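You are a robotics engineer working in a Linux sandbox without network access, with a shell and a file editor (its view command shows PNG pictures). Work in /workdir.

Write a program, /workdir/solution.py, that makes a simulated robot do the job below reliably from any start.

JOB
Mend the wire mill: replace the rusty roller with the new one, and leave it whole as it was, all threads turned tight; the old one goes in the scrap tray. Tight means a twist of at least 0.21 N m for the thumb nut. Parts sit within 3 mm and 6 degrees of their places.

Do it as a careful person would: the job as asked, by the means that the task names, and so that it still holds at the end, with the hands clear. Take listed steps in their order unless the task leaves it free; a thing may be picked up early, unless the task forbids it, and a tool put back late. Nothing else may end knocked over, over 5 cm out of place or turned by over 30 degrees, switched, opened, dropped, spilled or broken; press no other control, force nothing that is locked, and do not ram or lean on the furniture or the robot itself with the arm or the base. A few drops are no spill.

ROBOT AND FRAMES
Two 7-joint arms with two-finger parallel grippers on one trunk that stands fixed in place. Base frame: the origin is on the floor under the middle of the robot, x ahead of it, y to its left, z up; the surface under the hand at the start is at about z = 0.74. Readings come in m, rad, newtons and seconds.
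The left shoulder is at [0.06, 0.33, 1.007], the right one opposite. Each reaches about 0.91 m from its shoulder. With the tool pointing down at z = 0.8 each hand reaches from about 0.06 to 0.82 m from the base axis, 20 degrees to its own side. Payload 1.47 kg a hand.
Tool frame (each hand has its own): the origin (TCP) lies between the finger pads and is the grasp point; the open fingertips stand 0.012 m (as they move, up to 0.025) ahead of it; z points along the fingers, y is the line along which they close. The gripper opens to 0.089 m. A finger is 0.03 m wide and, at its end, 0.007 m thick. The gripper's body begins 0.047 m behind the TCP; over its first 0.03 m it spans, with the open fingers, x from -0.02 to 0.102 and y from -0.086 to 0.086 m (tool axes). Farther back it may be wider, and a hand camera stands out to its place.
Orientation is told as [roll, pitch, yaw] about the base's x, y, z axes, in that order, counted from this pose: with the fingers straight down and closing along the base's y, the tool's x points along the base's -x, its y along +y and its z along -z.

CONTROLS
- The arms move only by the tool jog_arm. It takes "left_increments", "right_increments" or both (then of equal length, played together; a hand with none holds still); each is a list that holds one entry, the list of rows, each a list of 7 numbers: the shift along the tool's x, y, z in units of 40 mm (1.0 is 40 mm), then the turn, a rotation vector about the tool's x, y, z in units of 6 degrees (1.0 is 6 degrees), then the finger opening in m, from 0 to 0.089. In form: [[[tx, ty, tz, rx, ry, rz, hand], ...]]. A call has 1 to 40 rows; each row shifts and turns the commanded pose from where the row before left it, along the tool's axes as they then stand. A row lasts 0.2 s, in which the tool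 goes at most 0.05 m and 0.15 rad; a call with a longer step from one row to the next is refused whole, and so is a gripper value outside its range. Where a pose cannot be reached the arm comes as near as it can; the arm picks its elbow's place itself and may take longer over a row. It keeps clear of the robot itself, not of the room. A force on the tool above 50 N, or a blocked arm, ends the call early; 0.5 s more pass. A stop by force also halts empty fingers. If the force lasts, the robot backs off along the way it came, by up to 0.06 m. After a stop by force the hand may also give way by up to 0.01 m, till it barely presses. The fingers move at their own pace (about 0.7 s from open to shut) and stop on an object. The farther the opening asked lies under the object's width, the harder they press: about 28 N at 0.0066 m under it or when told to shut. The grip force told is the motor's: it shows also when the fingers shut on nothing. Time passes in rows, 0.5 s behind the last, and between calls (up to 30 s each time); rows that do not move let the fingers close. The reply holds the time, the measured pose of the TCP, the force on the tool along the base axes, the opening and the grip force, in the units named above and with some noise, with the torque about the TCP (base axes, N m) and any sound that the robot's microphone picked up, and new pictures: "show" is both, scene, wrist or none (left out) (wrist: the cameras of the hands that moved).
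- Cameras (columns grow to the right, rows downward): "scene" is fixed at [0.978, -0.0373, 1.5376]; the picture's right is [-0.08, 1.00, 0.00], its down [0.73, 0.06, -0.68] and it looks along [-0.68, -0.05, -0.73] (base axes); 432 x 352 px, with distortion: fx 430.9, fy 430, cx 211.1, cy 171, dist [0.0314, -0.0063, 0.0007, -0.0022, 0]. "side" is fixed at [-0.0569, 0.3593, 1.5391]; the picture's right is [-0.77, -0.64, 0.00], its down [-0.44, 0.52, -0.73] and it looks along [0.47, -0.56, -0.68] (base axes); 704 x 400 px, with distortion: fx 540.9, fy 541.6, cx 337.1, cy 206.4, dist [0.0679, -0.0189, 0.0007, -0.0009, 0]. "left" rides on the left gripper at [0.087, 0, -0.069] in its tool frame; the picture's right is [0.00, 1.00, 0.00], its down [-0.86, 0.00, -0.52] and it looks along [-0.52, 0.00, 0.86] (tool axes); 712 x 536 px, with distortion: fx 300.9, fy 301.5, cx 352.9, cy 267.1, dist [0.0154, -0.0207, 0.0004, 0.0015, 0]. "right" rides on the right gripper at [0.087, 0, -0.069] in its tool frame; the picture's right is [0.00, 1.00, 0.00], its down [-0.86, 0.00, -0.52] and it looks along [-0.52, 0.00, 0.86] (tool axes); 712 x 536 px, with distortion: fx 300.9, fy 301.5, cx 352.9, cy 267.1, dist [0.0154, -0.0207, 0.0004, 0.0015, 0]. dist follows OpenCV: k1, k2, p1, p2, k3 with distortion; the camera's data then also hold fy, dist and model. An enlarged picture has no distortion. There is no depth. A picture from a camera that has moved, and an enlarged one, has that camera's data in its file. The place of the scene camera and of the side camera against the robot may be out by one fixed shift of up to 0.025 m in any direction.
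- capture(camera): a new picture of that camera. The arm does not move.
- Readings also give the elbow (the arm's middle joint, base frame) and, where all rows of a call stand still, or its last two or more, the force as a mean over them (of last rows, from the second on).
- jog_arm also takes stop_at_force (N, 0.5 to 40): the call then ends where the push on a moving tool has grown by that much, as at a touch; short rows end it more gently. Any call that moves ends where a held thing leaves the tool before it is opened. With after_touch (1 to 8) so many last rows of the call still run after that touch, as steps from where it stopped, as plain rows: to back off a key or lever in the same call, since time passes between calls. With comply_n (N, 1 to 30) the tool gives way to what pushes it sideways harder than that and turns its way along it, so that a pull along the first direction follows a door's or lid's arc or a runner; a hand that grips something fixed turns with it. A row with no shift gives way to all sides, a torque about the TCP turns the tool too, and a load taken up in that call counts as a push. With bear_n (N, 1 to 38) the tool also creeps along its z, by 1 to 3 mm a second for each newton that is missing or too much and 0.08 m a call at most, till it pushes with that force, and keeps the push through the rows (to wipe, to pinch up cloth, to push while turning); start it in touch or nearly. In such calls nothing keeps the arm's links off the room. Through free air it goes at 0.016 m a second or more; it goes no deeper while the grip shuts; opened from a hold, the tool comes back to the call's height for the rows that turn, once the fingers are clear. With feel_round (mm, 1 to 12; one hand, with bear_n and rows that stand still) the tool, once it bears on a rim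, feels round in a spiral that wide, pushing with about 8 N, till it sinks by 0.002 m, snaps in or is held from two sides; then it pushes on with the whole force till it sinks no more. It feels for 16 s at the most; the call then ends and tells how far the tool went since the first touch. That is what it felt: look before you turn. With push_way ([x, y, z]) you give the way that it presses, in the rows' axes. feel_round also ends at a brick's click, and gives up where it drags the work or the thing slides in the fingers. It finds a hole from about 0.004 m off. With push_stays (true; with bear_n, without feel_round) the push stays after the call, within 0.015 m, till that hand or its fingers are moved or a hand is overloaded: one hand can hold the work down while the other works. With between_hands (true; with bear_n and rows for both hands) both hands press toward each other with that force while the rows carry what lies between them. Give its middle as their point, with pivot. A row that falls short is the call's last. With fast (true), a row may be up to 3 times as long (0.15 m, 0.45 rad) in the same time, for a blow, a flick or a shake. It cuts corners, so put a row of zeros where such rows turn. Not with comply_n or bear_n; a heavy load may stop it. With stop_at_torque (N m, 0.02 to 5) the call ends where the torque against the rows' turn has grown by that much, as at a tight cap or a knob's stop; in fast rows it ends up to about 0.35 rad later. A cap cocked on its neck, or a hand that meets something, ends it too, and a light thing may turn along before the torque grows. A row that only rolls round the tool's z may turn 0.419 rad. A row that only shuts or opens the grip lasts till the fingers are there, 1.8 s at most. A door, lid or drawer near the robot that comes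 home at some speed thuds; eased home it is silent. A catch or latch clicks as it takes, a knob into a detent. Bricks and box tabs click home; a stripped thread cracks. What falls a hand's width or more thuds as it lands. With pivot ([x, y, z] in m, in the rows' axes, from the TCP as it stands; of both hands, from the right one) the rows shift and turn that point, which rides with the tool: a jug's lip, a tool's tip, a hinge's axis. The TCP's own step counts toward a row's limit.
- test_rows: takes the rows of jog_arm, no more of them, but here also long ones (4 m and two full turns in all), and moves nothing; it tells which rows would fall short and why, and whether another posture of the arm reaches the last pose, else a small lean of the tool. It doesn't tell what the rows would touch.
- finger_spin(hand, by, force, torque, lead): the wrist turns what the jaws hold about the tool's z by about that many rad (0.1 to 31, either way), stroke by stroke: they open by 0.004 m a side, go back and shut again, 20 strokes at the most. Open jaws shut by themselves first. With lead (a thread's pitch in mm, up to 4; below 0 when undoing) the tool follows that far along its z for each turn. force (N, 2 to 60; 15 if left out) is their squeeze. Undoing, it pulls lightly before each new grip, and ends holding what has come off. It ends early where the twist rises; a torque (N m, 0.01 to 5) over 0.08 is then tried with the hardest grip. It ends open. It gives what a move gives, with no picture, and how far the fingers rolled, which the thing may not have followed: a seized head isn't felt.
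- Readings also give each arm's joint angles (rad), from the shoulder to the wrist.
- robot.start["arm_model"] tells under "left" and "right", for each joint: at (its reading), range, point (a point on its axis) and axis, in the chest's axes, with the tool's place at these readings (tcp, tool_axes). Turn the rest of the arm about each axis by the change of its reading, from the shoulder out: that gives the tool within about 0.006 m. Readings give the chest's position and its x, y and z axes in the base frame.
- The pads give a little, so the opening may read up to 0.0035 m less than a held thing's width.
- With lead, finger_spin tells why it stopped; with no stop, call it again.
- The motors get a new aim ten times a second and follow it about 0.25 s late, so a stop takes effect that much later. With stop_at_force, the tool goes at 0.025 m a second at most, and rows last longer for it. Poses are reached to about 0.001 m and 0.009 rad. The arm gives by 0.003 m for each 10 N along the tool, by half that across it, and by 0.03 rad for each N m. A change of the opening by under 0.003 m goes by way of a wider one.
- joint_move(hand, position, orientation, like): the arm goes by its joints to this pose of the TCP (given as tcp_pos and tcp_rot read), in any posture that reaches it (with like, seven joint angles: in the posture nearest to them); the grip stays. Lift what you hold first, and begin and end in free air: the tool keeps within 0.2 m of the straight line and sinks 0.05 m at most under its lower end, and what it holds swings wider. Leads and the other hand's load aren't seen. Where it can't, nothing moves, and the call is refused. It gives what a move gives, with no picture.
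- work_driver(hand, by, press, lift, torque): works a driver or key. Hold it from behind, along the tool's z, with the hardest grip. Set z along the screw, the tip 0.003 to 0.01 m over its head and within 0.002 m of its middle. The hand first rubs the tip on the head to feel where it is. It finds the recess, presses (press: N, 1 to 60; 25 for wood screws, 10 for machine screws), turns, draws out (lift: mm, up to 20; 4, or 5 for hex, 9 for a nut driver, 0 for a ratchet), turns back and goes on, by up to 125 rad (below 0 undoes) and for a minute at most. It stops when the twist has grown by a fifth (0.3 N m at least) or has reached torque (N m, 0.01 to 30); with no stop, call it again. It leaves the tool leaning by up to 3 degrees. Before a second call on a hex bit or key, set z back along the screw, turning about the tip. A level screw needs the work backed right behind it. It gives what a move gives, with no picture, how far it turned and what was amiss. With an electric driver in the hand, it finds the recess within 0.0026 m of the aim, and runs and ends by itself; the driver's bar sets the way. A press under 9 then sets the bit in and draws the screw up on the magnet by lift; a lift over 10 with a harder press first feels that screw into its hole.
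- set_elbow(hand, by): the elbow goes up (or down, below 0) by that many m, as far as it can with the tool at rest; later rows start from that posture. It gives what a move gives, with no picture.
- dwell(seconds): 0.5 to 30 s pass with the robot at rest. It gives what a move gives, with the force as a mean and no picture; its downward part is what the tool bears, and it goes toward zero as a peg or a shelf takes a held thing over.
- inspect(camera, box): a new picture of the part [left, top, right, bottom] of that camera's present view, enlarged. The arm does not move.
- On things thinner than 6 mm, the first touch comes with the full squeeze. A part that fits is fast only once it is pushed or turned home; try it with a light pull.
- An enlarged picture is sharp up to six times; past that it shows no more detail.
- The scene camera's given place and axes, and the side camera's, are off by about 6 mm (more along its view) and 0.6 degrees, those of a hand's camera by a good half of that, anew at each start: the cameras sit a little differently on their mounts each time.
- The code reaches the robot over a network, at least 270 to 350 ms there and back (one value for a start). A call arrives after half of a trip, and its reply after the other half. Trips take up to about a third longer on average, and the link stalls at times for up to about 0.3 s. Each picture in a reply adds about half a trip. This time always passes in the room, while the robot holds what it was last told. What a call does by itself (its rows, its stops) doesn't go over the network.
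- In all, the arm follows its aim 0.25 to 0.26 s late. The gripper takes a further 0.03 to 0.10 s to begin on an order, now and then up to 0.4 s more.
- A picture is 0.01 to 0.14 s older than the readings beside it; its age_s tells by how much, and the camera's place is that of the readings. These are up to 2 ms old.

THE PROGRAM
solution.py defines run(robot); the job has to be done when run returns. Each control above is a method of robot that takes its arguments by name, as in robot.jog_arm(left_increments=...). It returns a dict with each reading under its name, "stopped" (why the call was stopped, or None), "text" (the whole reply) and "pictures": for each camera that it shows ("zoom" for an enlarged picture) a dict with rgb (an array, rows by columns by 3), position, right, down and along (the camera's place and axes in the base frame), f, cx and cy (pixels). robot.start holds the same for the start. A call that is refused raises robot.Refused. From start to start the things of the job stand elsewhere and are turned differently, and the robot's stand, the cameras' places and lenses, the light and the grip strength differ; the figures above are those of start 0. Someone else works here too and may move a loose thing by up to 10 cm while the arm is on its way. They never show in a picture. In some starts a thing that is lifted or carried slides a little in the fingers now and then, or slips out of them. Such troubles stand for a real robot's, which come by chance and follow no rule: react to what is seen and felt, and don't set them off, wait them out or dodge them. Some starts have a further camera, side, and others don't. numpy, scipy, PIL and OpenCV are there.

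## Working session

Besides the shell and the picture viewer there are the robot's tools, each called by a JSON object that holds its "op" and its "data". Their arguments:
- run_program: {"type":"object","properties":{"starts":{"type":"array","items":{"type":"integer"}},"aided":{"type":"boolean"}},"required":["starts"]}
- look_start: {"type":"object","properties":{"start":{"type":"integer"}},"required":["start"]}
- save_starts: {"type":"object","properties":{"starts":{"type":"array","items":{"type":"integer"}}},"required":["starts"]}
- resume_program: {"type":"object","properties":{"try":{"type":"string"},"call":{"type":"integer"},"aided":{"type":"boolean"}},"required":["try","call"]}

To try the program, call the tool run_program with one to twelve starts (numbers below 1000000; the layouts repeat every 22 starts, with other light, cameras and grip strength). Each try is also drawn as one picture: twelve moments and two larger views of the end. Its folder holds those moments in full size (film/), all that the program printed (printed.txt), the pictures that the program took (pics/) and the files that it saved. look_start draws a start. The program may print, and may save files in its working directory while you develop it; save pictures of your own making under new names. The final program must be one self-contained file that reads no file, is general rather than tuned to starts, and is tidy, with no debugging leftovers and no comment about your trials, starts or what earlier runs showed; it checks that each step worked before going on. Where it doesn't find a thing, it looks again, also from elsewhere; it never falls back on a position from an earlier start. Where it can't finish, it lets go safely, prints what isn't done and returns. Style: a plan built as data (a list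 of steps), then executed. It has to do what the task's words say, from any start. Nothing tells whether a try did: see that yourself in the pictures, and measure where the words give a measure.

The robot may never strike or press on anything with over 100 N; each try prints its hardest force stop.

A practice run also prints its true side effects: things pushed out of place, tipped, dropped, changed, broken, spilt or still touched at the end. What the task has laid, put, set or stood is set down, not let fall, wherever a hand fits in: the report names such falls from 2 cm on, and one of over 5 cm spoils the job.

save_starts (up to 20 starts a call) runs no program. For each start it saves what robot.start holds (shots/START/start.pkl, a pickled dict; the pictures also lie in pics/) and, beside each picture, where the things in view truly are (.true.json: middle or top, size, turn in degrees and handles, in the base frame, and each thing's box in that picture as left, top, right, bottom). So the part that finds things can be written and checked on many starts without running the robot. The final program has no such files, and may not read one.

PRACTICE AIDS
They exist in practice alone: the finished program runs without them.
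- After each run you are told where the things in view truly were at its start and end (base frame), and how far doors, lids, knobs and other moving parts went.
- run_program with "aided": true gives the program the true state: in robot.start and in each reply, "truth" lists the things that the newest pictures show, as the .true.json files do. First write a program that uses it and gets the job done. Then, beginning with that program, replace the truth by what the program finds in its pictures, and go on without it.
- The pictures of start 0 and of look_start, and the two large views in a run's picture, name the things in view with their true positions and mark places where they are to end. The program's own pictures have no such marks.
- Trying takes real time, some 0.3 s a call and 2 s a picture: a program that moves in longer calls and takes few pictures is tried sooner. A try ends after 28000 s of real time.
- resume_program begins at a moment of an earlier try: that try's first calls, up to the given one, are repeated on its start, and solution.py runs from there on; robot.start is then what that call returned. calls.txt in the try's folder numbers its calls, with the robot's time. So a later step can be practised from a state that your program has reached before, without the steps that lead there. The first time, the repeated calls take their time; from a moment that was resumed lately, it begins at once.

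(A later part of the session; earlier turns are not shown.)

{"op": "run_program", "data": {"starts": [9,6,0], "aided": true}}

```text
start 9: the program ran to its end; ended at 632 s after 324 calls; force stops 0; side effects: none; picture: runs/015_start9/film.png
truly, at the start (base frame, m): new roller middle [0.508, 0.198, 0.755], turned 32.0 degrees; grooved roller middle [0.47, 0.025, 0.846], turned -90.0 degrees; mill bridge middle [0.47, 0.03, 0.869], turned -90.0 degrees; thumb nut middle [0.47, 0.109, 0.885], turned -90.0 degrees; thumb nut middle [0.47, -0.049, 0.885], turned -90.0 degrees; rusty roller middle [0.47, 0.025, 0.815], turned -90.0 degrees; scrap top [0.335, -0.195, 0.744], turned -90.0 degrees; scrap tray middle [0.335, -0.195, 0.752], turned -90.0 degrees
truly, at the end (base frame, m): new roller middle [0.47, 0.025, 0.815], turned -90.0 degrees; grooved roller middle [0.47, 0.024, 0.846], turned -90.0 degrees; mill bridge middle [0.47, 0.029, 0.869], turned -90.0 degrees; thumb nut middle [0.589, -0.011, 0.748], turned -71.0 degrees; thumb nut middle [0.335, -0.029, 0.748], turned 44.0 degrees; rusty roller middle [0.333, -0.204, 0.759], turned -89.0 degrees; scrap top [0.334, -0.198, 0.744], turned -90.0 degrees; scrap tray middle [0.334, -0.198, 0.752], turned -90.0 degrees
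Could not unscrew the crank-side nut: the crank-side nut slipped out of the left hand.
Could not put back the bridge: the fingers missed the bridge.
Could not screw on the crank-side nut: no hand can get at the crank-side nut.
Could not screw on the crank-side nut: no hand can get at the crank-side nut.
Could not screw on the crank-side nut: no hand can get at the crank-side nut.
Could not screw on the crank-side nut: no hand can get at the crank-side nut.
Not done: screw on the crank-side nut; screw on the other nut; tighten the other nut; tighten the crank-side nut.
sim time 631.4 calls 324 cpu 85

start 6: the program ran to its end; ended at 922 s after 432 calls; force stops 0; side effects: none; picture: runs/015_start6/film.png
truly, at the start (base frame, m): new roller middle [0.54, 0.078, 0.755], turned -89.0 degrees; grooved roller middle [0.668, 0.138, 0.846], turned -45.0 degrees; mill bridge middle [0.665, 0.141, 0.869], turned -45.0 degrees; thumb nut middle [0.609, 0.197, 0.885], turned -45.0 degrees; thumb nut middle [0.721, 0.086, 0.885], turned -45.0 degrees; rusty roller middle [0.668, 0.138, 0.815], turned -45.0 degrees; scrap top [0.728, -0.113, 0.744], turned -45.0 degrees
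truly, at the end (base frame, m): new roller middle [0.669, 0.138, 0.815], turned -45.0 degrees; grooved roller middle [0.668, 0.139, 0.845], turned -45.0 degrees; mill bridge middle [0.665, 0.142, 0.868], turned -45.0 degrees; thumb nut middle [0.609, 0.197, 0.885], turned -52.0 degrees; thumb nut middle [0.721, 0.086, 0.885], turned -8.0 degrees; rusty roller middle [0.733, -0.117, 0.759], turned -45.0 degrees; scrap top [0.728, -0.113, 0.744], turned -45.0 degrees
The mill is mended.
sim time 922.0 calls 432 cpu 91

start 0: the program ran to its end; ended at 535 s after 238 calls; force stops 0; side effects: none; picture: runs/015_start0/film.png
truly, at the start (base frame, m): new roller middle [0.517, 0.158, 0.755], turned -16.0 degrees; grooved roller middle [0.47, -0.075, 0.846], turned -90.0 degrees; mill bridge middle [0.47, -0.07, 0.869], turned -90.0 degrees; thumb nut middle [0.47, 0.009, 0.885], turned -90.0 degrees; thumb nut middle [0.47, -0.149, 0.885], turned -90.0 degrees; rusty roller middle [0.47, -0.075, 0.815], turned -90.0 degrees; scrap top [0.341, -0.032, 0.744], turned -92.0 degrees; scrap tray middle [0.341, -0.032, 0.752], turned -92.0 degrees; wire mill leaflet middle [0.698, -0.12, 0.873], turned -71.0 degrees
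truly, at the end (base frame, m): new roller middle [0.47, -0.074, 0.815], turned -90.0 degrees; grooved roller middle [0.47, -0.074, 0.846], turned -90.0 degrees; mill bridge middle [0.47, -0.07, 0.869], turned -90.0 degrees; thumb nut middle [0.351, -0.19, 0.748], turned -147.0 degrees; thumb nut middle [0.596, -0.208, 0.748], turned 126.0 degrees; rusty roller middle [0.342, -0.037, 0.759], turned -92.0 degrees; scrap top [0.341, -0.032, 0.744], turned -92.0 degrees
Could not unscrew the crank-side nut: the crank-side nut slipped out of the right hand.
Could not screw on the crank-side nut: no hand can get at the crank-side nut.
Could not screw on the crank-side nut: no hand can get at the crank-side nut.
Could not screw on the crank-side nut: no hand can get at the crank-side nut.
Could not screw on the crank-side nut: no hand can get at the crank-side nut.
Not done: screw on the crank-side nut; screw on the other nut; tighten the other nut; tighten the crank-side nut.
sim time 534.6 calls 238 cpu 76
```

```bash
cd /workdir; ls; cat v/fake1.txt | tail -80; wc -l src/*; ls runs/
```

```text
build.py
dev
e1.py
lib0.py
mont.py
pics
runs
shots
solution.py
src
start0
v
0 The mill is mended.
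    fitter right sim 625 picks 6 gap (np.float64(0.0192), 296) wind 149 cpu 68
1 The mill is mended.
    fitter left sim 648 picks 7 gap (np.float64(0.0237), 264) wind 149 cpu 58
2 The mill is mended.
    fitter right sim 644 picks 6 gap (np.float64(0.0264), 127) wind 149 cpu 91
3 Could not put in the new roller: no hand can get at the new roller.
Could not put in the new roller: no hand can get at the new roller.
Could not put in the new roller: no hand can get at the new roller.
Could not put in the new roller: no hand can get at the new roller.
Not done: put in the new roller; put back the grooved roller; put back the bridge; screw on the crank-side nut; screw on the other nut; tighten the other nut; tighten the crank-side nut.
    fitter left sim 324 picks 3 gap (np.float64(0.0256), 222) wind 149 cpu 36
4 The mill is mended.
    fitter left sim 615 picks 6 gap (np.float64(0.023), 321) wind 149 cpu 49
5 The mill is mended.
    fitter left sim 651 picks 7 gap (np.float64(0.0237), 293) wind 149 cpu 49
6 The mill is mended.
    fitter left sim 645 picks 7 gap (np.float64(0.0052), 628) wind 149 cpu 66
7 Could not take out the grooved roller: there is no free spot for the grooved roller.
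Could not clear the hand: there is no free spot for the grooved roller.
Could not lay the rusty roller in the scrap tray: the grooved roller slipped out of the left hand.
Could not put back the grooved roller: no hand can get at the grooved roller.
Could not put back the grooved roller: no hand can get at the grooved roller.
Could not put back the grooved roller: no hand can get at the grooved roller.
Could not put back the grooved roller: no hand can get at the grooved roller.
Not done: put back the grooved roller; put back the bridge; screw on the crank-side nut; screw on the other nut; tighten the other nut; tighten the crank-side nut.
    fitter left sim 342 picks 4 gap (np.float64(-0.005), 283) wind 149 cpu 67
8 The mill is mended.
    fitter left sim 639 picks 6 gap (np.float64(0.0264), 126) wind 149 cpu 51
9 The mill is mended.
    fitter left sim 623 picks 6 gap (np.float64(0.0253), 222) wind 149 cpu 43
10 The mill is mended.
    fitter left sim 632 picks 6 gap (np.float64(0.0251), 329) wind 149 cpu 55
11 The mill is mended.
    fitter left sim 651 picks 7 gap (np.float64(0.0051), 635) wind 149 cpu 65
12 The mill is mended.
    fitter left sim 617 picks 6 gap (np.float64(0.0256), 488) wind 149 cpu 53
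13 The mill is mended.
    fitter right sim 604 picks 6 gap (np.float64(0.0227), 258) wind 149 cpu 42
14 The mill is mended.
    fitter left sim 673 picks 8 gap (np.float64(0.0047), 473) wind 149 cpu 65
15 Could not lay the rusty roller in the scrap tray: there is no free spot for the rusty roller.
Could not lay the rusty roller in the scrap tray: there is no free spot for the rusty roller.
Could not lay the rusty roller in the scrap tray: there is no free spot for the rusty roller.
Could not lay the rusty roller in the scrap tray: there is no free spot for the rusty roller.
Not done: lay the rusty roller in the scrap tray; put in the new roller; put back the grooved roller; put back the bridge; screw on the crank-side nut; screw on the other nut; tighten the other nut; tighten the crank-side nut.
    fitter left sim 375 picks 6 gap (np.float64(0.0229), 262) wind 149 cpu 125
16 Could not put in the new roller: there is no free spot for the new roller.
Could not put in the new roller: there is no free spot for the new roller.
Could not put in the new roller: there is no free spot for the new roller.
Could not put in the new roller: there is no free spot for the new roller.
Not done: put in the new roller; put back the grooved roller; put back the bridge; screw on the crank-side nut; screw on the other nut; tighten the other nut; tighten the crank-side nut.
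    fitter right sim 401 picks 7 gap (np.float64(0.0257), 217) wind 149 cpu 109
17 The mill is mended.
    fitter right sim 608 picks 6 gap (np.float64(0.0197), 231) wind 149 cpu 42
18 Could not lay the rusty roller in the scrap tray: there is no free spot for the rusty roller.
Could not clear the hand: there is no free spot for the rusty roller.
Could not lay the rusty roller in the scrap tray: the rusty roller slipped out of the left hand.
Could not lay the rusty roller in the scrap tray: no hand can get at the rusty roller.
Could not lay the rusty roller in the scrap tray: no hand can get at the rusty roller.
Not done: lay the rusty roller in the scrap tray; put in the new roller; put back the grooved roller; put back the bridge; screw on the crank-side nut; screw on the other nut; tighten the other nut; tighten the crank-side nut.
    fitter left sim 309 picks 3 gap (np.float64(0.0172), 264) wind 149 cpu 65
19 The mill is mended.
    fitter right sim 610 picks 6 gap (np.float64(0.0241), 261) wind 149 cpu 44
20 The mill is mended.
    fitter right sim 638 picks 6 gap (np.float64(0.0253), 222) wind 149 cpu 72
21 Could not lay the rusty roller in the scrap tray: there is no free spot for the rusty roller.
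Could not clear the hand: there is no free spot for the rusty roller.
Could not lay the rusty roller in the scrap tray: no hand can get at the rusty roller.
Could not clear the hand: there is no free spot for the rusty roller.
Could not lay the rusty roller in the scrap tray: no hand can get at the rusty roller.
Could not clear the hand: there is no free spot for the rusty roller.
Could not lay the rusty roller in the scrap tray: no hand can get at the rusty roller.
Could not clear the hand: there is no free spot for the rusty roller.
Not done: lay the rusty roller in the scrap tray; put in the new roller; put back the grooved roller; put back the bridge; screw on the crank-side nut; screw on the other nut; tighten the other nut; tighten the crank-side nut.
    fitter left sim 332 picks 3 gap (np.float64(0.0135), 309) wind 149 cpu 123
  292 src/a_shapes.py
  243 src/b_vision.py
  167 src/c_arm.py
  250 src/d_bench.py
  453 src/e_job.py
 1405 total
003_start9
004_start9
005_start9
006_start9
007_start9
008_start9
009_start9
010_start6
011_start9
012_start10
012_start12
012_start31
012_start9
013_start9
015_start0
015_start6
015_start9
```

```bash
cd /workdir; cat src/a_shapes.py src/b_vision.py
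```

```text
"""Mend the wire mill: swap the rusty roller for the new one and screw the mill together again.

The hand cameras find the things by fitting their known shapes to the pictures. PLAN, at the
end of the file, lists the steps of the job; each is checked, and tried again if it failed.
"""
import math
from collections import namedtuple
from functools import cached_property, lru_cache
from itertools import product

import cv2
import numpy as np
from numpy.linalg import inv, norm
from scipy.spatial.transform import Rotation

MM = 0.001
DEG = np.pi / 180
TURN = 2 * np.pi
TABLE_HEIGHT = 0.74


class Trouble(Exception):
    """A step did not work out."""


# ------------------------------------------------------------------ poses (4 x 4 matrices)

def pose(place=(0, 0, 0), yaw=0.0):
    return twist([*place, 0, 0, yaw])


def twist(step):
    """The pose with this shift and this rotation vector."""
    result = np.eye(4)
    result[:3, :3] = Rotation.from_rotvec(step[3:]).as_matrix()
    result[:3, 3] = step[:3]
    return result


def untwist(frame):
    return np.r_[frame[:3, 3], Rotation.from_matrix(frame[:3, :3]).as_rotvec()]


def apply(frame, points):
    return np.asarray(points) @ frame[:3, :3].T + frame[:3, 3]


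def raised(frame, height):
    return pose((0, 0, height)) @ frame


def heading(frame):
    return np.arctan2(frame[1, 0], frame[0, 0])


def lean(frame):
    """The angle between the frame's z and the vertical."""
    return np.arccos(np.clip(frame[2, 2], -1, 1))


def apart(a, b):
    """The level distance between two poses."""
    return norm(a[:2, 3] - b[:2, 3])


def wrap(angle):
    return (angle + np.pi) % TURN - np.pi


def grid(*axes):
    return np.array(list(product(*[np.atleast_1d(axis) for axis in axes])), float)


def ring(radius, z, count=12):
    angle = np.arange(count) * TURN / count
    return np.c_[radius * np.cos(angle), radius * np.sin(angle), np.full(count, z)]


# ------------------------------------------------------------------ shapes (sizes in mm)

class Solid:
    """A box, or a cylinder along one of the axes. A hollow one only shows its rims."""

    def __init__(self, x, y, z, axis=None, bevel=1.0, hollow=False):
        low, high = np.sort([x, y, z], axis=1).T * MM
        self.centre, self.half = (low + high) / 2, (high - low) / 2
        self.axis, self.bevel, self.hollow = axis, bevel * MM, hollow

    def shifted(self, offset):
        spans = (self.centre + offset + np.outer([-1, 1], self.half)).T / MM
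        return Solid(*spans, self.axis, self.bevel / MM, self.hollow)

    def distance(self, points):
        """From each point to the enclosing box; below zero inside it."""
        over = np.abs(points - self.centre) - self.half
        return norm(np.maximum(over, 0), axis=-1) + np.minimum(over.max(axis=-1), 0)

    @cached_property
    def skin(self):
        """Points all over the surface."""
        spacing = max(8 * MM, self.half.max() / 12)
        unit = grid(*[np.linspace(-1, 1, int(2 * h / spacing) + 2) for h in self.half])
        unit = unit[np.abs(unit).max(axis=1) == 1]
        if self.axis is not None:
            across = np.arange(3) != self.axis
            unit[:, across] /= np.maximum(norm(unit[:, across], axis=1), 1)[:, None]
        return self.centre + unit * self.half

    def hides(self, points, eye):
        """Whether the line of sight from each point to the eye passes through the solid."""
        half = (self.half - (0.6 if self.axis is None else 0.3) * MM)[:, None]
        start, way = (points - self.centre).T.copy(), (eye - points + 1e-9).T.copy()
        a, b = (-half - start) / way, (half - start) / way
        enter, leave = np.minimum(a, b).max(axis=0), np.maximum(a, b).min(axis=0)
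        if self.axis is not None:
            across = np.arange(3) != self.axis
            start, way = start[across], way[across]
            square, mixed = (way * way).sum(axis=0), (start * way).sum(axis=0)
            root = mixed ** 2 - square * ((start * start).sum(axis=0) - half[across][0] ** 2)
            root = np.sqrt(np.maximum(root, 0))
            enter = np.maximum(enter, (-mixed - root) / square)
            leave = np.minimum(leave, (-mixed + root) / square)
        return (leave > np.maximum(enter, 0)) & (enter < 1)

    def edges(self, eye):
        """Points on the edges that face the eye, and the directions of these edges."""
        found = []
        for a in range(3) if self.axis is None else [self.axis]:
            order = [a, (a + 1) % 3, (a + 2) % 3]
            half, sight = self.half[order], (eye - self.centre)[order]
            steps = np.linspace(-0.85, 0.85, min(int(half[0] / (2 * MM)) + 2, 24)) * half[0]
            rows = [np.c_[steps, np.tile([*corner, 1, 0, 0], (len(steps), 1))]
                    for corner in self.corners(half[1:], sight[1:])]
            if self.axis is not None:
                y, z, zero = ring(1, 0, int(half[1] / MM) + 14).T
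                for end in (-half[0], half[0]):
                    shown = (sight[0] / end > 1) | (y * sight[1] + z * sight[2] > half[1])
                    rows.append(np.c_[zero + end, y * half[1], z * half[1], zero, -z, y][shown])
            found += [row.reshape(-1, 2, 3)[:, :, np.argsort(order)] for row in rows]
        found = np.concatenate(found) if found else np.zeros((0, 2, 3))
        return found[:, 0] + self.centre, found[:, 1]

    def corners(self, half, sight):
        """Where the edges along one axis cross the section across it, as seen from a point."""
        if self.axis is not None:
            if norm(sight) <= half[0] or self.hollow:
                return []
            middle, wide = np.arctan2(sight[1], sight[0]), np.arccos(half[0] / norm(sight))
            return [half * (np.cos(a), np.sin(a)) for a in (middle - wide, middle + wide)]
        found = []
        for out in np.array([(-1, -1), (-1, 1), (1, -1), (1, 1)]):
            core = out * (half - self.bevel)
            view = sight - core
            faces = np.count_nonzero(out * view > 0)
            if faces == 1:
                grazing = view[::-1] * (-1, 1)
                out = grazing * (grazing @ out)
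            if faces:
                found.append(core + self.bevel * out / np.hypot(*out))
        return found


def box(half_x, half_y, z, bevel=1.0):
    return Solid((-half_x, half_x), (-half_y, half_y), z, bevel=bevel)


def post(x, y, z, radius, hollow=False):
    return Solid((x - radius, x + radius), (y - radius, y + radius), z, axis=2, hollow=hollow)


def shaft(x, z, radius):
    return Solid(x, (-radius, radius), (z - radius, z + radius), axis=0)


def mirrored(make):
    return [solid for side in (-1, 1) for solid in make(side)]


# A shape has solids; patches that tell it by colour (colour, weight, points; a weight below zero
# asks for any other colour); the height of its origin when it lies on the table; and, where
# glare can bleach its colours, lines that tell it by its edges (direction, weight, points).
class Shape:
    def __init__(self, solids, patches, rest=0.0, lines=()):
        self.solids, self.patches, self.rest, self.lines = solids, patches, rest, lines


STUD_X, STUD_TOP, THREAD_PITCH = 79, 146, 1.25 * MM

# The mill's origin is on the table between its studs, and its x points to the crank.
MILL = Shape(
    [box(99.3, 50, (0, 14), 2), box(37, 20.5, (0, 46), 2), shaft((104, 151), 28, 8.6)]
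    + mirrored(lambda s: [
        Solid((s * 36.7, s * 53), (-28, 28), (0, 60)),
        Solid((s * 36.7, s * 53), (-28, -12.2), (0, 114), bevel=1.5),
        Solid((s * 36.7, s * 53), (12.2, 28), (0, 114), bevel=1.5),
        post(s * STUD_X, 0, (0, 124), 8.9), post(s * STUD_X, 0, (124, STUD_TOP - 0.5), 3.4),
        post(s * 82, -36, (0, 15), 7), post(s * 82, 36, (0, 15), 7)]),
    [("blue", 1, grid((-93, -65, -30, 0, 30, 65, 93), (-43, 43), 14)),
     ("blue", 1, grid((-54, -36, -18, 0, 18, 36, 54), (-10, 10), 136)),
     ("blue", -1, np.r_[grid((-90, -45, 0, 45, 90), (-64, 64), 0),
                        grid((-113, 113), (-40, 40), 0)]),
     ("blue", -1, grid((-87, -71, 71, 87), (-7, 7), 153)),
     ("dark", 0.6, grid((118, 130, 142), (-3, 3), 34)),
     ("dark", -0.6, grid((-118, -130, -142), (-3, 3), 34))])

TRAY = Shape(
    [box(84, 46, (0, 4))] + mirrored(lambda s: [
        Solid((-80, 80), (s * 44.5, s * 47.5), (0, 24), bevel=0.5),
        Solid((s * 82, s * 85), (-42, 42), (0, 24), bevel=0.5)]),
    [("red", 1, grid(np.linspace(-75, 75, 6), (-38, 0, 38), 20)),
     ("red", -1, np.r_[grid((-60, 0, 60), (-60, 60), 20), grid((-97, 97), (-25, 25), 20)])])

# The leaflet's face leans back; as an obstacle it counts as a flight of steps.
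LEAFLET_LEAN = 27 * DEG


def on_leaflet(across, up):
    x, slant = grid(across, up).T
    return np.c_[x, slant * np.sin(LEAFLET_LEAN) - 94.5, slant * np.cos(LEAFLET_LEAN)]


LEAFLET = Shape(
    [Solid((-220, 220), (z * np.tan(LEAFLET_LEAN) - 102, 100), (z, z + 23))
     for z in np.arange(12) * 23],
    [("blue", 1, np.r_[on_leaflet((-172, -150), (180, 195)), on_leaflet((-55, -25), (45, 80)),
                       on_leaflet((68, 110, 155), (48, 87))]),
     ("grey", 1, np.r_[on_leaflet(np.linspace(-198, 198, 7), (12, 135, 288)),
                       on_leaflet((-200, 45, 200), (40, 70, 100))]),
     ("blue", -1, np.r_[on_leaflet((-200, -108, 45, 185), (50, 90)),
                        on_leaflet((-160, -30, 110), (15, 135))]),
     ("grey", -0.5, grid(np.linspace(-190, 190, 7), -108, 0))])

BRIDGE = Shape(
    [box(94.7, 16, (-6, 6), 0.5)] + mirrored(lambda s: [
        Solid((s * 38, s * 52), (-9, 9), (-10, -6)), post(s * STUD_X, 0, (5, 6), 5, hollow=True)]),
    [("blue", 1, grid((-89, -60, -30, 0, 30, 60, 89), (-10, 10), 6)),
     ("blue", -1, np.r_[grid((-80, -40, 0, 40, 80), (-28, 28), 0), grid((-106, 106), (-8, 8), 0)])],
    10 * MM)

# The nut's origin is the middle of its head.
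NUT = Shape(
    [post(0, 0, (-5.8, 5.8), 15.5), post(0, 0, (-11, -5.8), 8.9),
     post(0, 0, (5, 5.8), 4.3, hollow=True)],
    [("brass", 1, ring(10.5, 5.8)), ("brass", -1, ring(26, 5.8))],
    11 * MM,
    [(90 + 30 * k, 0.25, point[None]) for k, point in enumerate(ring(15.5, 5.8))])


def roller(barrel):
    """A roller has its origin in the middle of its barrel, and its x points to its gear."""
    return Shape(
        [shaft((-35.4, 35.4), 0, 14.9), shaft((-55.4, -53), 0, 5.9), shaft((55.7, 64), 0, 15)]
        + mirrored(lambda s: [Solid((s * 36.8, s * 53), (-11, 11), (-15.3, 15.3), bevel=1.5)]),
        [(barrel, 1, grid((-26, -13, 0, 13, 26), (-4, 4), 15)),
         ("brass", 0.6, grid((-48, -42, 42, 48), (-6, 0, 6), 15)),
         ("brass", -0.6, np.r_[grid((-45, 45), (-33, 33), 8), grid((-74, 76), (-6, 6), 8)]),
         ("dark", 0.4, grid((59, 62), (-8, 0, 8), 15)),
         ("dark", -0.4, grid((-59, -62), (-8, 0, 8), 15))],
        15.2 * MM,
        [(90, 2, grid((-53, -37, 37, 53), (-6, 0, 6), 15)),
         (0, 1, grid((-48, -42, 42, 48), (-11, 11), 15)),
         (0, 1, grid((-26, -13, 0, 13, 26), (-15.5, 15.5), 0)),
         (90, 0.5, grid(64, (-9, 0, 9), 8)),
         (90, -1, grid((-20, -10, 0, 10, 20), (-6, 6), 15))])


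@lru_cache(maxsize=None)
def gripper(opening):
    """The hand's solids in its tool frame, with the fingers this many mm apart."""
    gap = opening / 2
    tip = 55 * np.sqrt(1 - ((opening - 18) / 110) ** 2) - 30
    return mirrored(lambda s: [
        Solid((-16, 16), (s * gap, s * (gap + 8)), (tip - 15, tip)),
        Solid((-16, 16), (s * gap, s * (gap + 14)), (tip - 35, tip - 15)),
        Solid((-16, 16), (s * gap, s * (gap + 28)), (tip - 50, tip - 35)),
        Solid((-16, 16), (s * gap, s * (gap + 42)), (-100, tip - 50))]) + [
        box(38, 50, (-230, -47)), Solid((-65, 0), (-35, 35), (-150, -90))]


CAMERA_BODY = Solid((20, 115), (-18, 18), (-130, -58))


class Thing:
    """Something on the table: its shape, where it is, and for a part its seat in the mill."""

    def __init__(self, name, shape, seat=None):
        self.name, self.shape = name, shape
        self.seat = None if seat is None else pose(np.array(seat) * MM)
        self.pose = None
        self.mounted = False
        self.height = 0.0               # of a nut on its stud, over its seat
        self.skin = np.concatenate([solid.skin for solid in shape.solids])


# ------------------------------------------------------------------ pictures

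Sighting = namedtuple("Sighting", "score pose")
Outline = namedtuple("Outline", "pixels normals by_pose by_mount share")
UNSEEN = Sighting(0.0, None)


def ramp(values, low, high):
    return np.clip((values - low) / (high - low), 0, 1)


def sample(image, pixels):
    """Interpolates an image at a two-dimensional array of pixel positions."""
    return cv2.remap(image, pixels.astype(np.float32), None, cv2.INTER_LINEAR,
                     borderMode=cv2.BORDER_REPLICATE)


def edge_strength(slopes, normals):
    """By how much a picture changes more across lines with these normals than along them."""
    xx, xy, yy = np.moveaxis(slopes, -1, 0)
    nx, ny = np.moveaxis(normals, -1, 0)
    across = np.maximum(xx * nx * nx + 2 * xy * nx * ny + yy * ny * ny, 0)
    return np.maximum(np.sqrt(across) - np.sqrt(np.maximum(xx + yy - across, 0)), 0)


def normals_of(tangents):
    x, y = np.moveaxis(tangents, -1, 0)
    length = np.hypot(x, y) + 1e-9
    return np.stack([-y / length, x / length], axis=-1)


def colour_maps(rgb):
    """How well each pixel fits each named colour, judged against the wood around it."""
    r, g, b = np.log(cv2.GaussianBlur(rgb.astype(np.float32), (0, 0), 0.8) + 8).transpose(2, 0, 1)
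    warmth, redness, light = r - b, r - 2 * g + b, (r + g + b) / 3
    wood = (warmth > -0.05) & (warmth < 1) & (redness < 0.12) & (light > np.median(light) - 0.5)

    def over_wood(values):
        usual = np.median(values[wood]) if wood.any() else np.median(values)
        coarse = np.where(wood, values - usual, 0)[::4, ::4]
        coarse = cv2.medianBlur(np.clip(128 + 100 * coarse, 0, 255).astype(np.uint8), 35)
        local = (cv2.resize(coarse, values.shape[::-1]).astype(np.float32) - 128) / 100
        return values - usual - local

    warmer, redder, lighter = over_wood(warmth), over_wood(redness), over_wood(light)
    blue, red = ramp(-warmth, 0.15, 0.35), ramp(redder, 0.15, 0.35)
    dark = ramp(-lighter, 0.5, 1.1) * ramp(-warmer, -0.1, 0.1) * ramp(warmth, -0.7, -0.4)
    brass = ramp(warmer, 0.08, 0.3) * ramp(-redder, -0.1, 0.05)
    gleam = ramp(r, np.log(240), np.log(258)) * ramp(lighter, 0.03, 0.15)
    grey = np.maximum(ramp(-warmer, 0.03, 0.15), ramp(-warmth, -0.2, -0.1))
    return {"blue": blue, "red": red, "dark": dark, "brass": np.maximum(brass, gleam),
            "rust": ramp(warmer, 0.1, 0.3) * ramp(redder, 0.0, 0.12),
            "grey": grey * (1 - blue) * (1 - dark)}


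class View:
    """A picture of a hand camera. Its mount corrects the camera pose that the robot reports."""

    def __init__(self, picture, mount, hand):
        self.rgb, self.mount, self.hand = picture["rgb"], mount, hand
        axes = np.c_[picture["right"], picture["down"], picture["along"]]
        self.reported = twist([*picture["position"], *Rotation.from_matrix(axes).as_rotvec()])
        self.focal = np.array([picture["f"], picture.get("fy", picture["f"])])
        self.middle = np.array([picture["cx"], picture["cy"]])
        self.distortion = picture.get("dist", np.zeros(5))

    @property
    def camera(self):
        return self.reported @ twist(self.mount)

    @cached_property
    def colours(self):
        return colour_maps(self.rgb)

    @cached_property
    def slopes(self):
        """The structure tensor (xx, xy, yy) of the picture's colours."""
        image = cv2.GaussianBlur(np.sqrt(self.rgb.astype(np.float32) / 255), (0, 0), 0.7)
        dy, dx = np.gradient(image, axis=(0, 1))
        return np.dstack([(dx * dx).sum(axis=2), (dx * dy).sum(axis=2), (dy * dy).sum(axis=2)])

    def pixels(self, local):
        """Projects points given in the camera's frame."""
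        x, y = local[:, :2].T / np.maximum(local[:, 2], 0.001)
        k1, k2, p1, p2, k3 = self.distortion
        r2 = np.minimum(x * x + y * y, 2.5)
        gain = 1 + r2 * (k1 + r2 * (k2 + r2 * k3))
        return self.middle + self.focal * np.c_[x * gain + 2 * p1 * x * y + p2 * (r2 + 2 * x * x),
                                                y * gain + 2 * p2 * x * y + p1 * (r2 + 2 * y * y)]

    def project(self, points, blockers):
        """The pixels of points in the base frame, and which of the points are in plain view.

        Blockers are (pose, solids) pairs that may stand in the way, as the own hand does.
        """
        camera = self.camera
        pixels = self.pixels(apply(inv(camera), points))
        size = np.array(self.rgb.shape[1::-1])
        shown = np.flatnonzero(((pixels > 3) & (pixels < size - 4)).all(axis=1))
        for frame, solids in [self.hand, *blockers]:
            local, eye = apply(inv(frame), points[shown]), apply(inv(frame), camera[:3, 3])
            hidden = np.zeros(len(shown), bool)
            for solid in solids:
                if not solid.hollow:
                    hidden |= solid.hides(local, eye)
            shown = shown[~hidden]
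        return pixels, np.isin(np.arange(len(points)), shown)

    def outline(self, solids, frame, blockers):
        """The visible edges, and how each moves across itself with the pose and the mount."""
        to_camera = inv(self.camera) @ frame
        eye = inv(to_camera)[:3, 3]
        points, ways = map(np.concatenate, zip(*[solid.edges(eye) for solid in solids]))
        clear = apply(frame, points)[:, 2] > TABLE_HEIGHT + 2.5 * MM
        clear &= ~np.any([s.hides(points, eye) for s in solids if not s.hollow], axis=0)
        points, ways = points[clear], ways[clear]
        pixels, shown = self.project(apply(frame, points), blockers)
        points, ways, pixels = points[shown], ways[shown], pixels[shown]
        local = apply(to_camera, points)
        rates = np.dstack([self.pixels(local + step) - pixels for step in np.eye(3) * 1e-6]) * 1e6
        normals = normals_of(np.einsum("nij,nj->ni", rates, ways @ to_camera[:3, :3].T))
        rate = np.einsum("ni,nij->nj", normals, rates)
        own_rate = rate @ to_camera[:3, :3]
        return Outline(pixels, normals, np.c_[own_rate, np.cross(points, own_rate)],
                       -np.c_[rate, np.cross(local, rate)], shown.sum() / max(len(shown), 1))

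    def contrast(self, outline, offsets):
        """The strength of edges that run along the outline, at these offsets across it."""
        pixels = outline.pixels[:, None] + offsets[:, None] * outline.normals[:, None]
        return edge_strength(sample(self.slopes, pixels), outline.normals[:, None])

    def nearest_edges(self, outline, reach):
        """The offset of the clearest edge near each outline point, and the weight it deserves."""
        offsets = np.arange(-reach - 0.5, reach + 0.6, 0.5)
        strength = self.contrast(outline, offsets)
        left, middle, right = strength[:, :-2], strength[:, 1:-1], strength[:, 2:]
        peaks = middle * (middle >= np.maximum(left, right))
        best = (peaks * np.exp(-(offsets[1:-1] / reach) ** 2)).argmax(axis=1)
        at = np.arange(len(best)), best
        bend = np.minimum(left[at] - 2 * middle[at] + right[at], -1e-6)
        found = offsets[best + 1] + np.clip(0.25 * (left[at] - right[at]) / bend, -0.5, 0.5)
        return found, ramp(peaks[at], 0.008, 0.03) / (1 + (2 * found / reach) ** 2)

    def vote(self, outline, spread):
        """Of many pose changes within the spread, the one that lays the outline on most edges."""
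        trials = np.random.default_rng(0).uniform(-1, 1, (1500, 6)) * spread
        shifts = outline.by_pose[::len(outline.pixels) // 400 + 1] @ trials.T
        reach = int(min(np.abs(shifts).max(), 90)) + 1
        strength = self.contrast(outline, np.arange(-reach, reach + 1.0))
        strength = strength[::len(outline.pixels) // 400 + 1]
        strength = cv2.GaussianBlur(strength / (strength + 0.04), (0, 1), 0.5 + shifts.std() / 5,
                                    sigmaY=0.1)
        index = np.clip(np.rint(shifts).astype(int) + reach, 0, 2 * reach)
        return trials[np.take_along_axis(strength, index, axis=1).sum(axis=0).argmax()]

    def fit(self, solids, frame, spread, blockers):
        """Moves a pose, by about the spread in each of its own axes, onto the picture's edges."""
        moved = np.zeros(6)
        for scale, reach in ((1, 0), (0.45, 0), (0.2, 0), (0, 3), (0, 2), (0, 2)):
            outline = self.outline(solids, frame, blockers)
            if len(outline.pixels) < 15:
                return UNSEEN
            if scale:
                step = self.vote(outline, spread * scale)
            else:
                found, weight = self.nearest_edges(outline, reach)
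                step = solve(outline.by_pose, found, weight, moved, spread / 2)
            frame, moved = frame @ twist(step), moved + step
        return Sighting(weight.mean() * ramp(outline.share, 0.2, 0.6), frame)

    def likeness(self, shape, frame, blockers):
        """How well the colours at a pose agree with a shape's patches: 1 at best."""
        total = best = 0.0
        for colour, weight, points in shape.patches:
            pixels, shown = self.project(apply(frame, points * MM), blockers)
            values = sample(self.colours[colour], pixels[None])[0]
            total += weight * (values * shown).mean()
            best += max(weight, 0) * max(shown.mean(), 0.5)
        return total / best

    def sweep(self, shape, centre, radius, blockers, count):
        """The poses on the table, near a place, where a shape's patches and lines fit best."""
        height = TABLE_HEIGHT + shape.rest
        size = max(np.abs(points[:, :2]).max() for _, _, points in shape.patches) * MM
        cell = max(2.5 * MM, size / 30, radius / 130)
        pad = int(1.5 * size / cell)
        width = 2 * int(radius / cell) + 1
        knots = (width + 2 * pad) // 4 + 1
        corner = centre - (width // 2 + pad) * cell
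        plane = corner + (grid(range(knots), range(knots)) * 4 + 1.5) * cell
        blur = max(1.0, 0.5 * cell * self.focal[0] / (self.camera[2, 3] - height))
        slopes = cv2.GaussianBlur(self.slopes, (0, 0), blur)

        @lru_cache(maxsize=None)
        def seen_at(level):
            points = np.c_[plane, np.full(len(plane), height + level * MM)]
            pixels, shown = self.project(points, blockers)
            coarse = np.c_[pixels, shown].reshape(knots, knots, 3).astype(np.float32)
            fine = cv2.resize(coarse, None, fx=4, fy=4)
            return fine[..., :2], fine[..., 2], np.gradient(fine[..., :2], axis=(0, 1))

        @lru_cache(maxsize=None)
        def layer(cue, level):
            pixels, shown, (along_x, along_y) = seen_at(level)
            if cue in self.colours:
                values = sample(self.colours[cue], pixels)
            else:
                normals = normals_of(math.cos(cue * DEG) * along_x + math.sin(cue * DEG) * along_y)
                values = ramp(edge_strength(sample(slopes, pixels), normals), 0.003, 0.03)
            return cv2.GaussianBlur((values * shown).astype(np.float32), (0, 0), 0.6)

        yaws = np.arange(0, 360, 5)
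        scores = np.zeros((len(yaws), width, width), np.float32)
        for score, yaw in zip(scores, yaws):
            lines = [(15 * round((way + yaw) / 15) % 180, *rest) for way, *rest in shape.lines]
            for cue, weight, points in shape.patches + lines:
                cells = np.rint(apply(pose(yaw=yaw * DEG), points)[:, :2] * MM / cell).astype(int)
                for (i, j), z in zip(cells + pad, points[:, 2]):
                    values = layer(cue, round(z))[i:i + width, j:j + width]
                    cv2.scaleAdd(values, weight / len(points), score, score)
        poses = []
        for _ in range(count):
            k, i, j = np.unravel_index(scores.argmax(), scores.shape)
            place = corner + np.array([i + pad, j + pad]) * cell
            poses.append(pose((*place, height), yaws[k] * DEG))
            alike = np.abs(wrap((yaws - yaws[k]) * DEG)) < (25 * DEG if shape is not NUT else TURN)
            scores[alike, max(i - 5, 0):i + 6, max(j - 5, 0):j + 6] = -9
        return poses


def solve(rates, found, weight, moved, leeway):
    """The least-squares step onto the found edges; leeway limits how far it strays in all."""
    stiffness = 2 / np.maximum(leeway, 1e-7)
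    weight = np.sqrt(weight)
    return np.linalg.lstsq(np.r_[rates * weight[:, None], np.diag(stiffness)],
                           np.r_[found * weight, -moved * stiffness], rcond=None)[0]


def spread(x=0.0, y=0.0, z=0.0, roll=0.0, pitch=0.0, yaw=0.0):
    """How far a pose may be off along (mm) and about (degrees) its own axes."""
    return np.r_[np.array([x, y, z]) * MM, np.array([roll, pitch, yaw]) * DEG]
```

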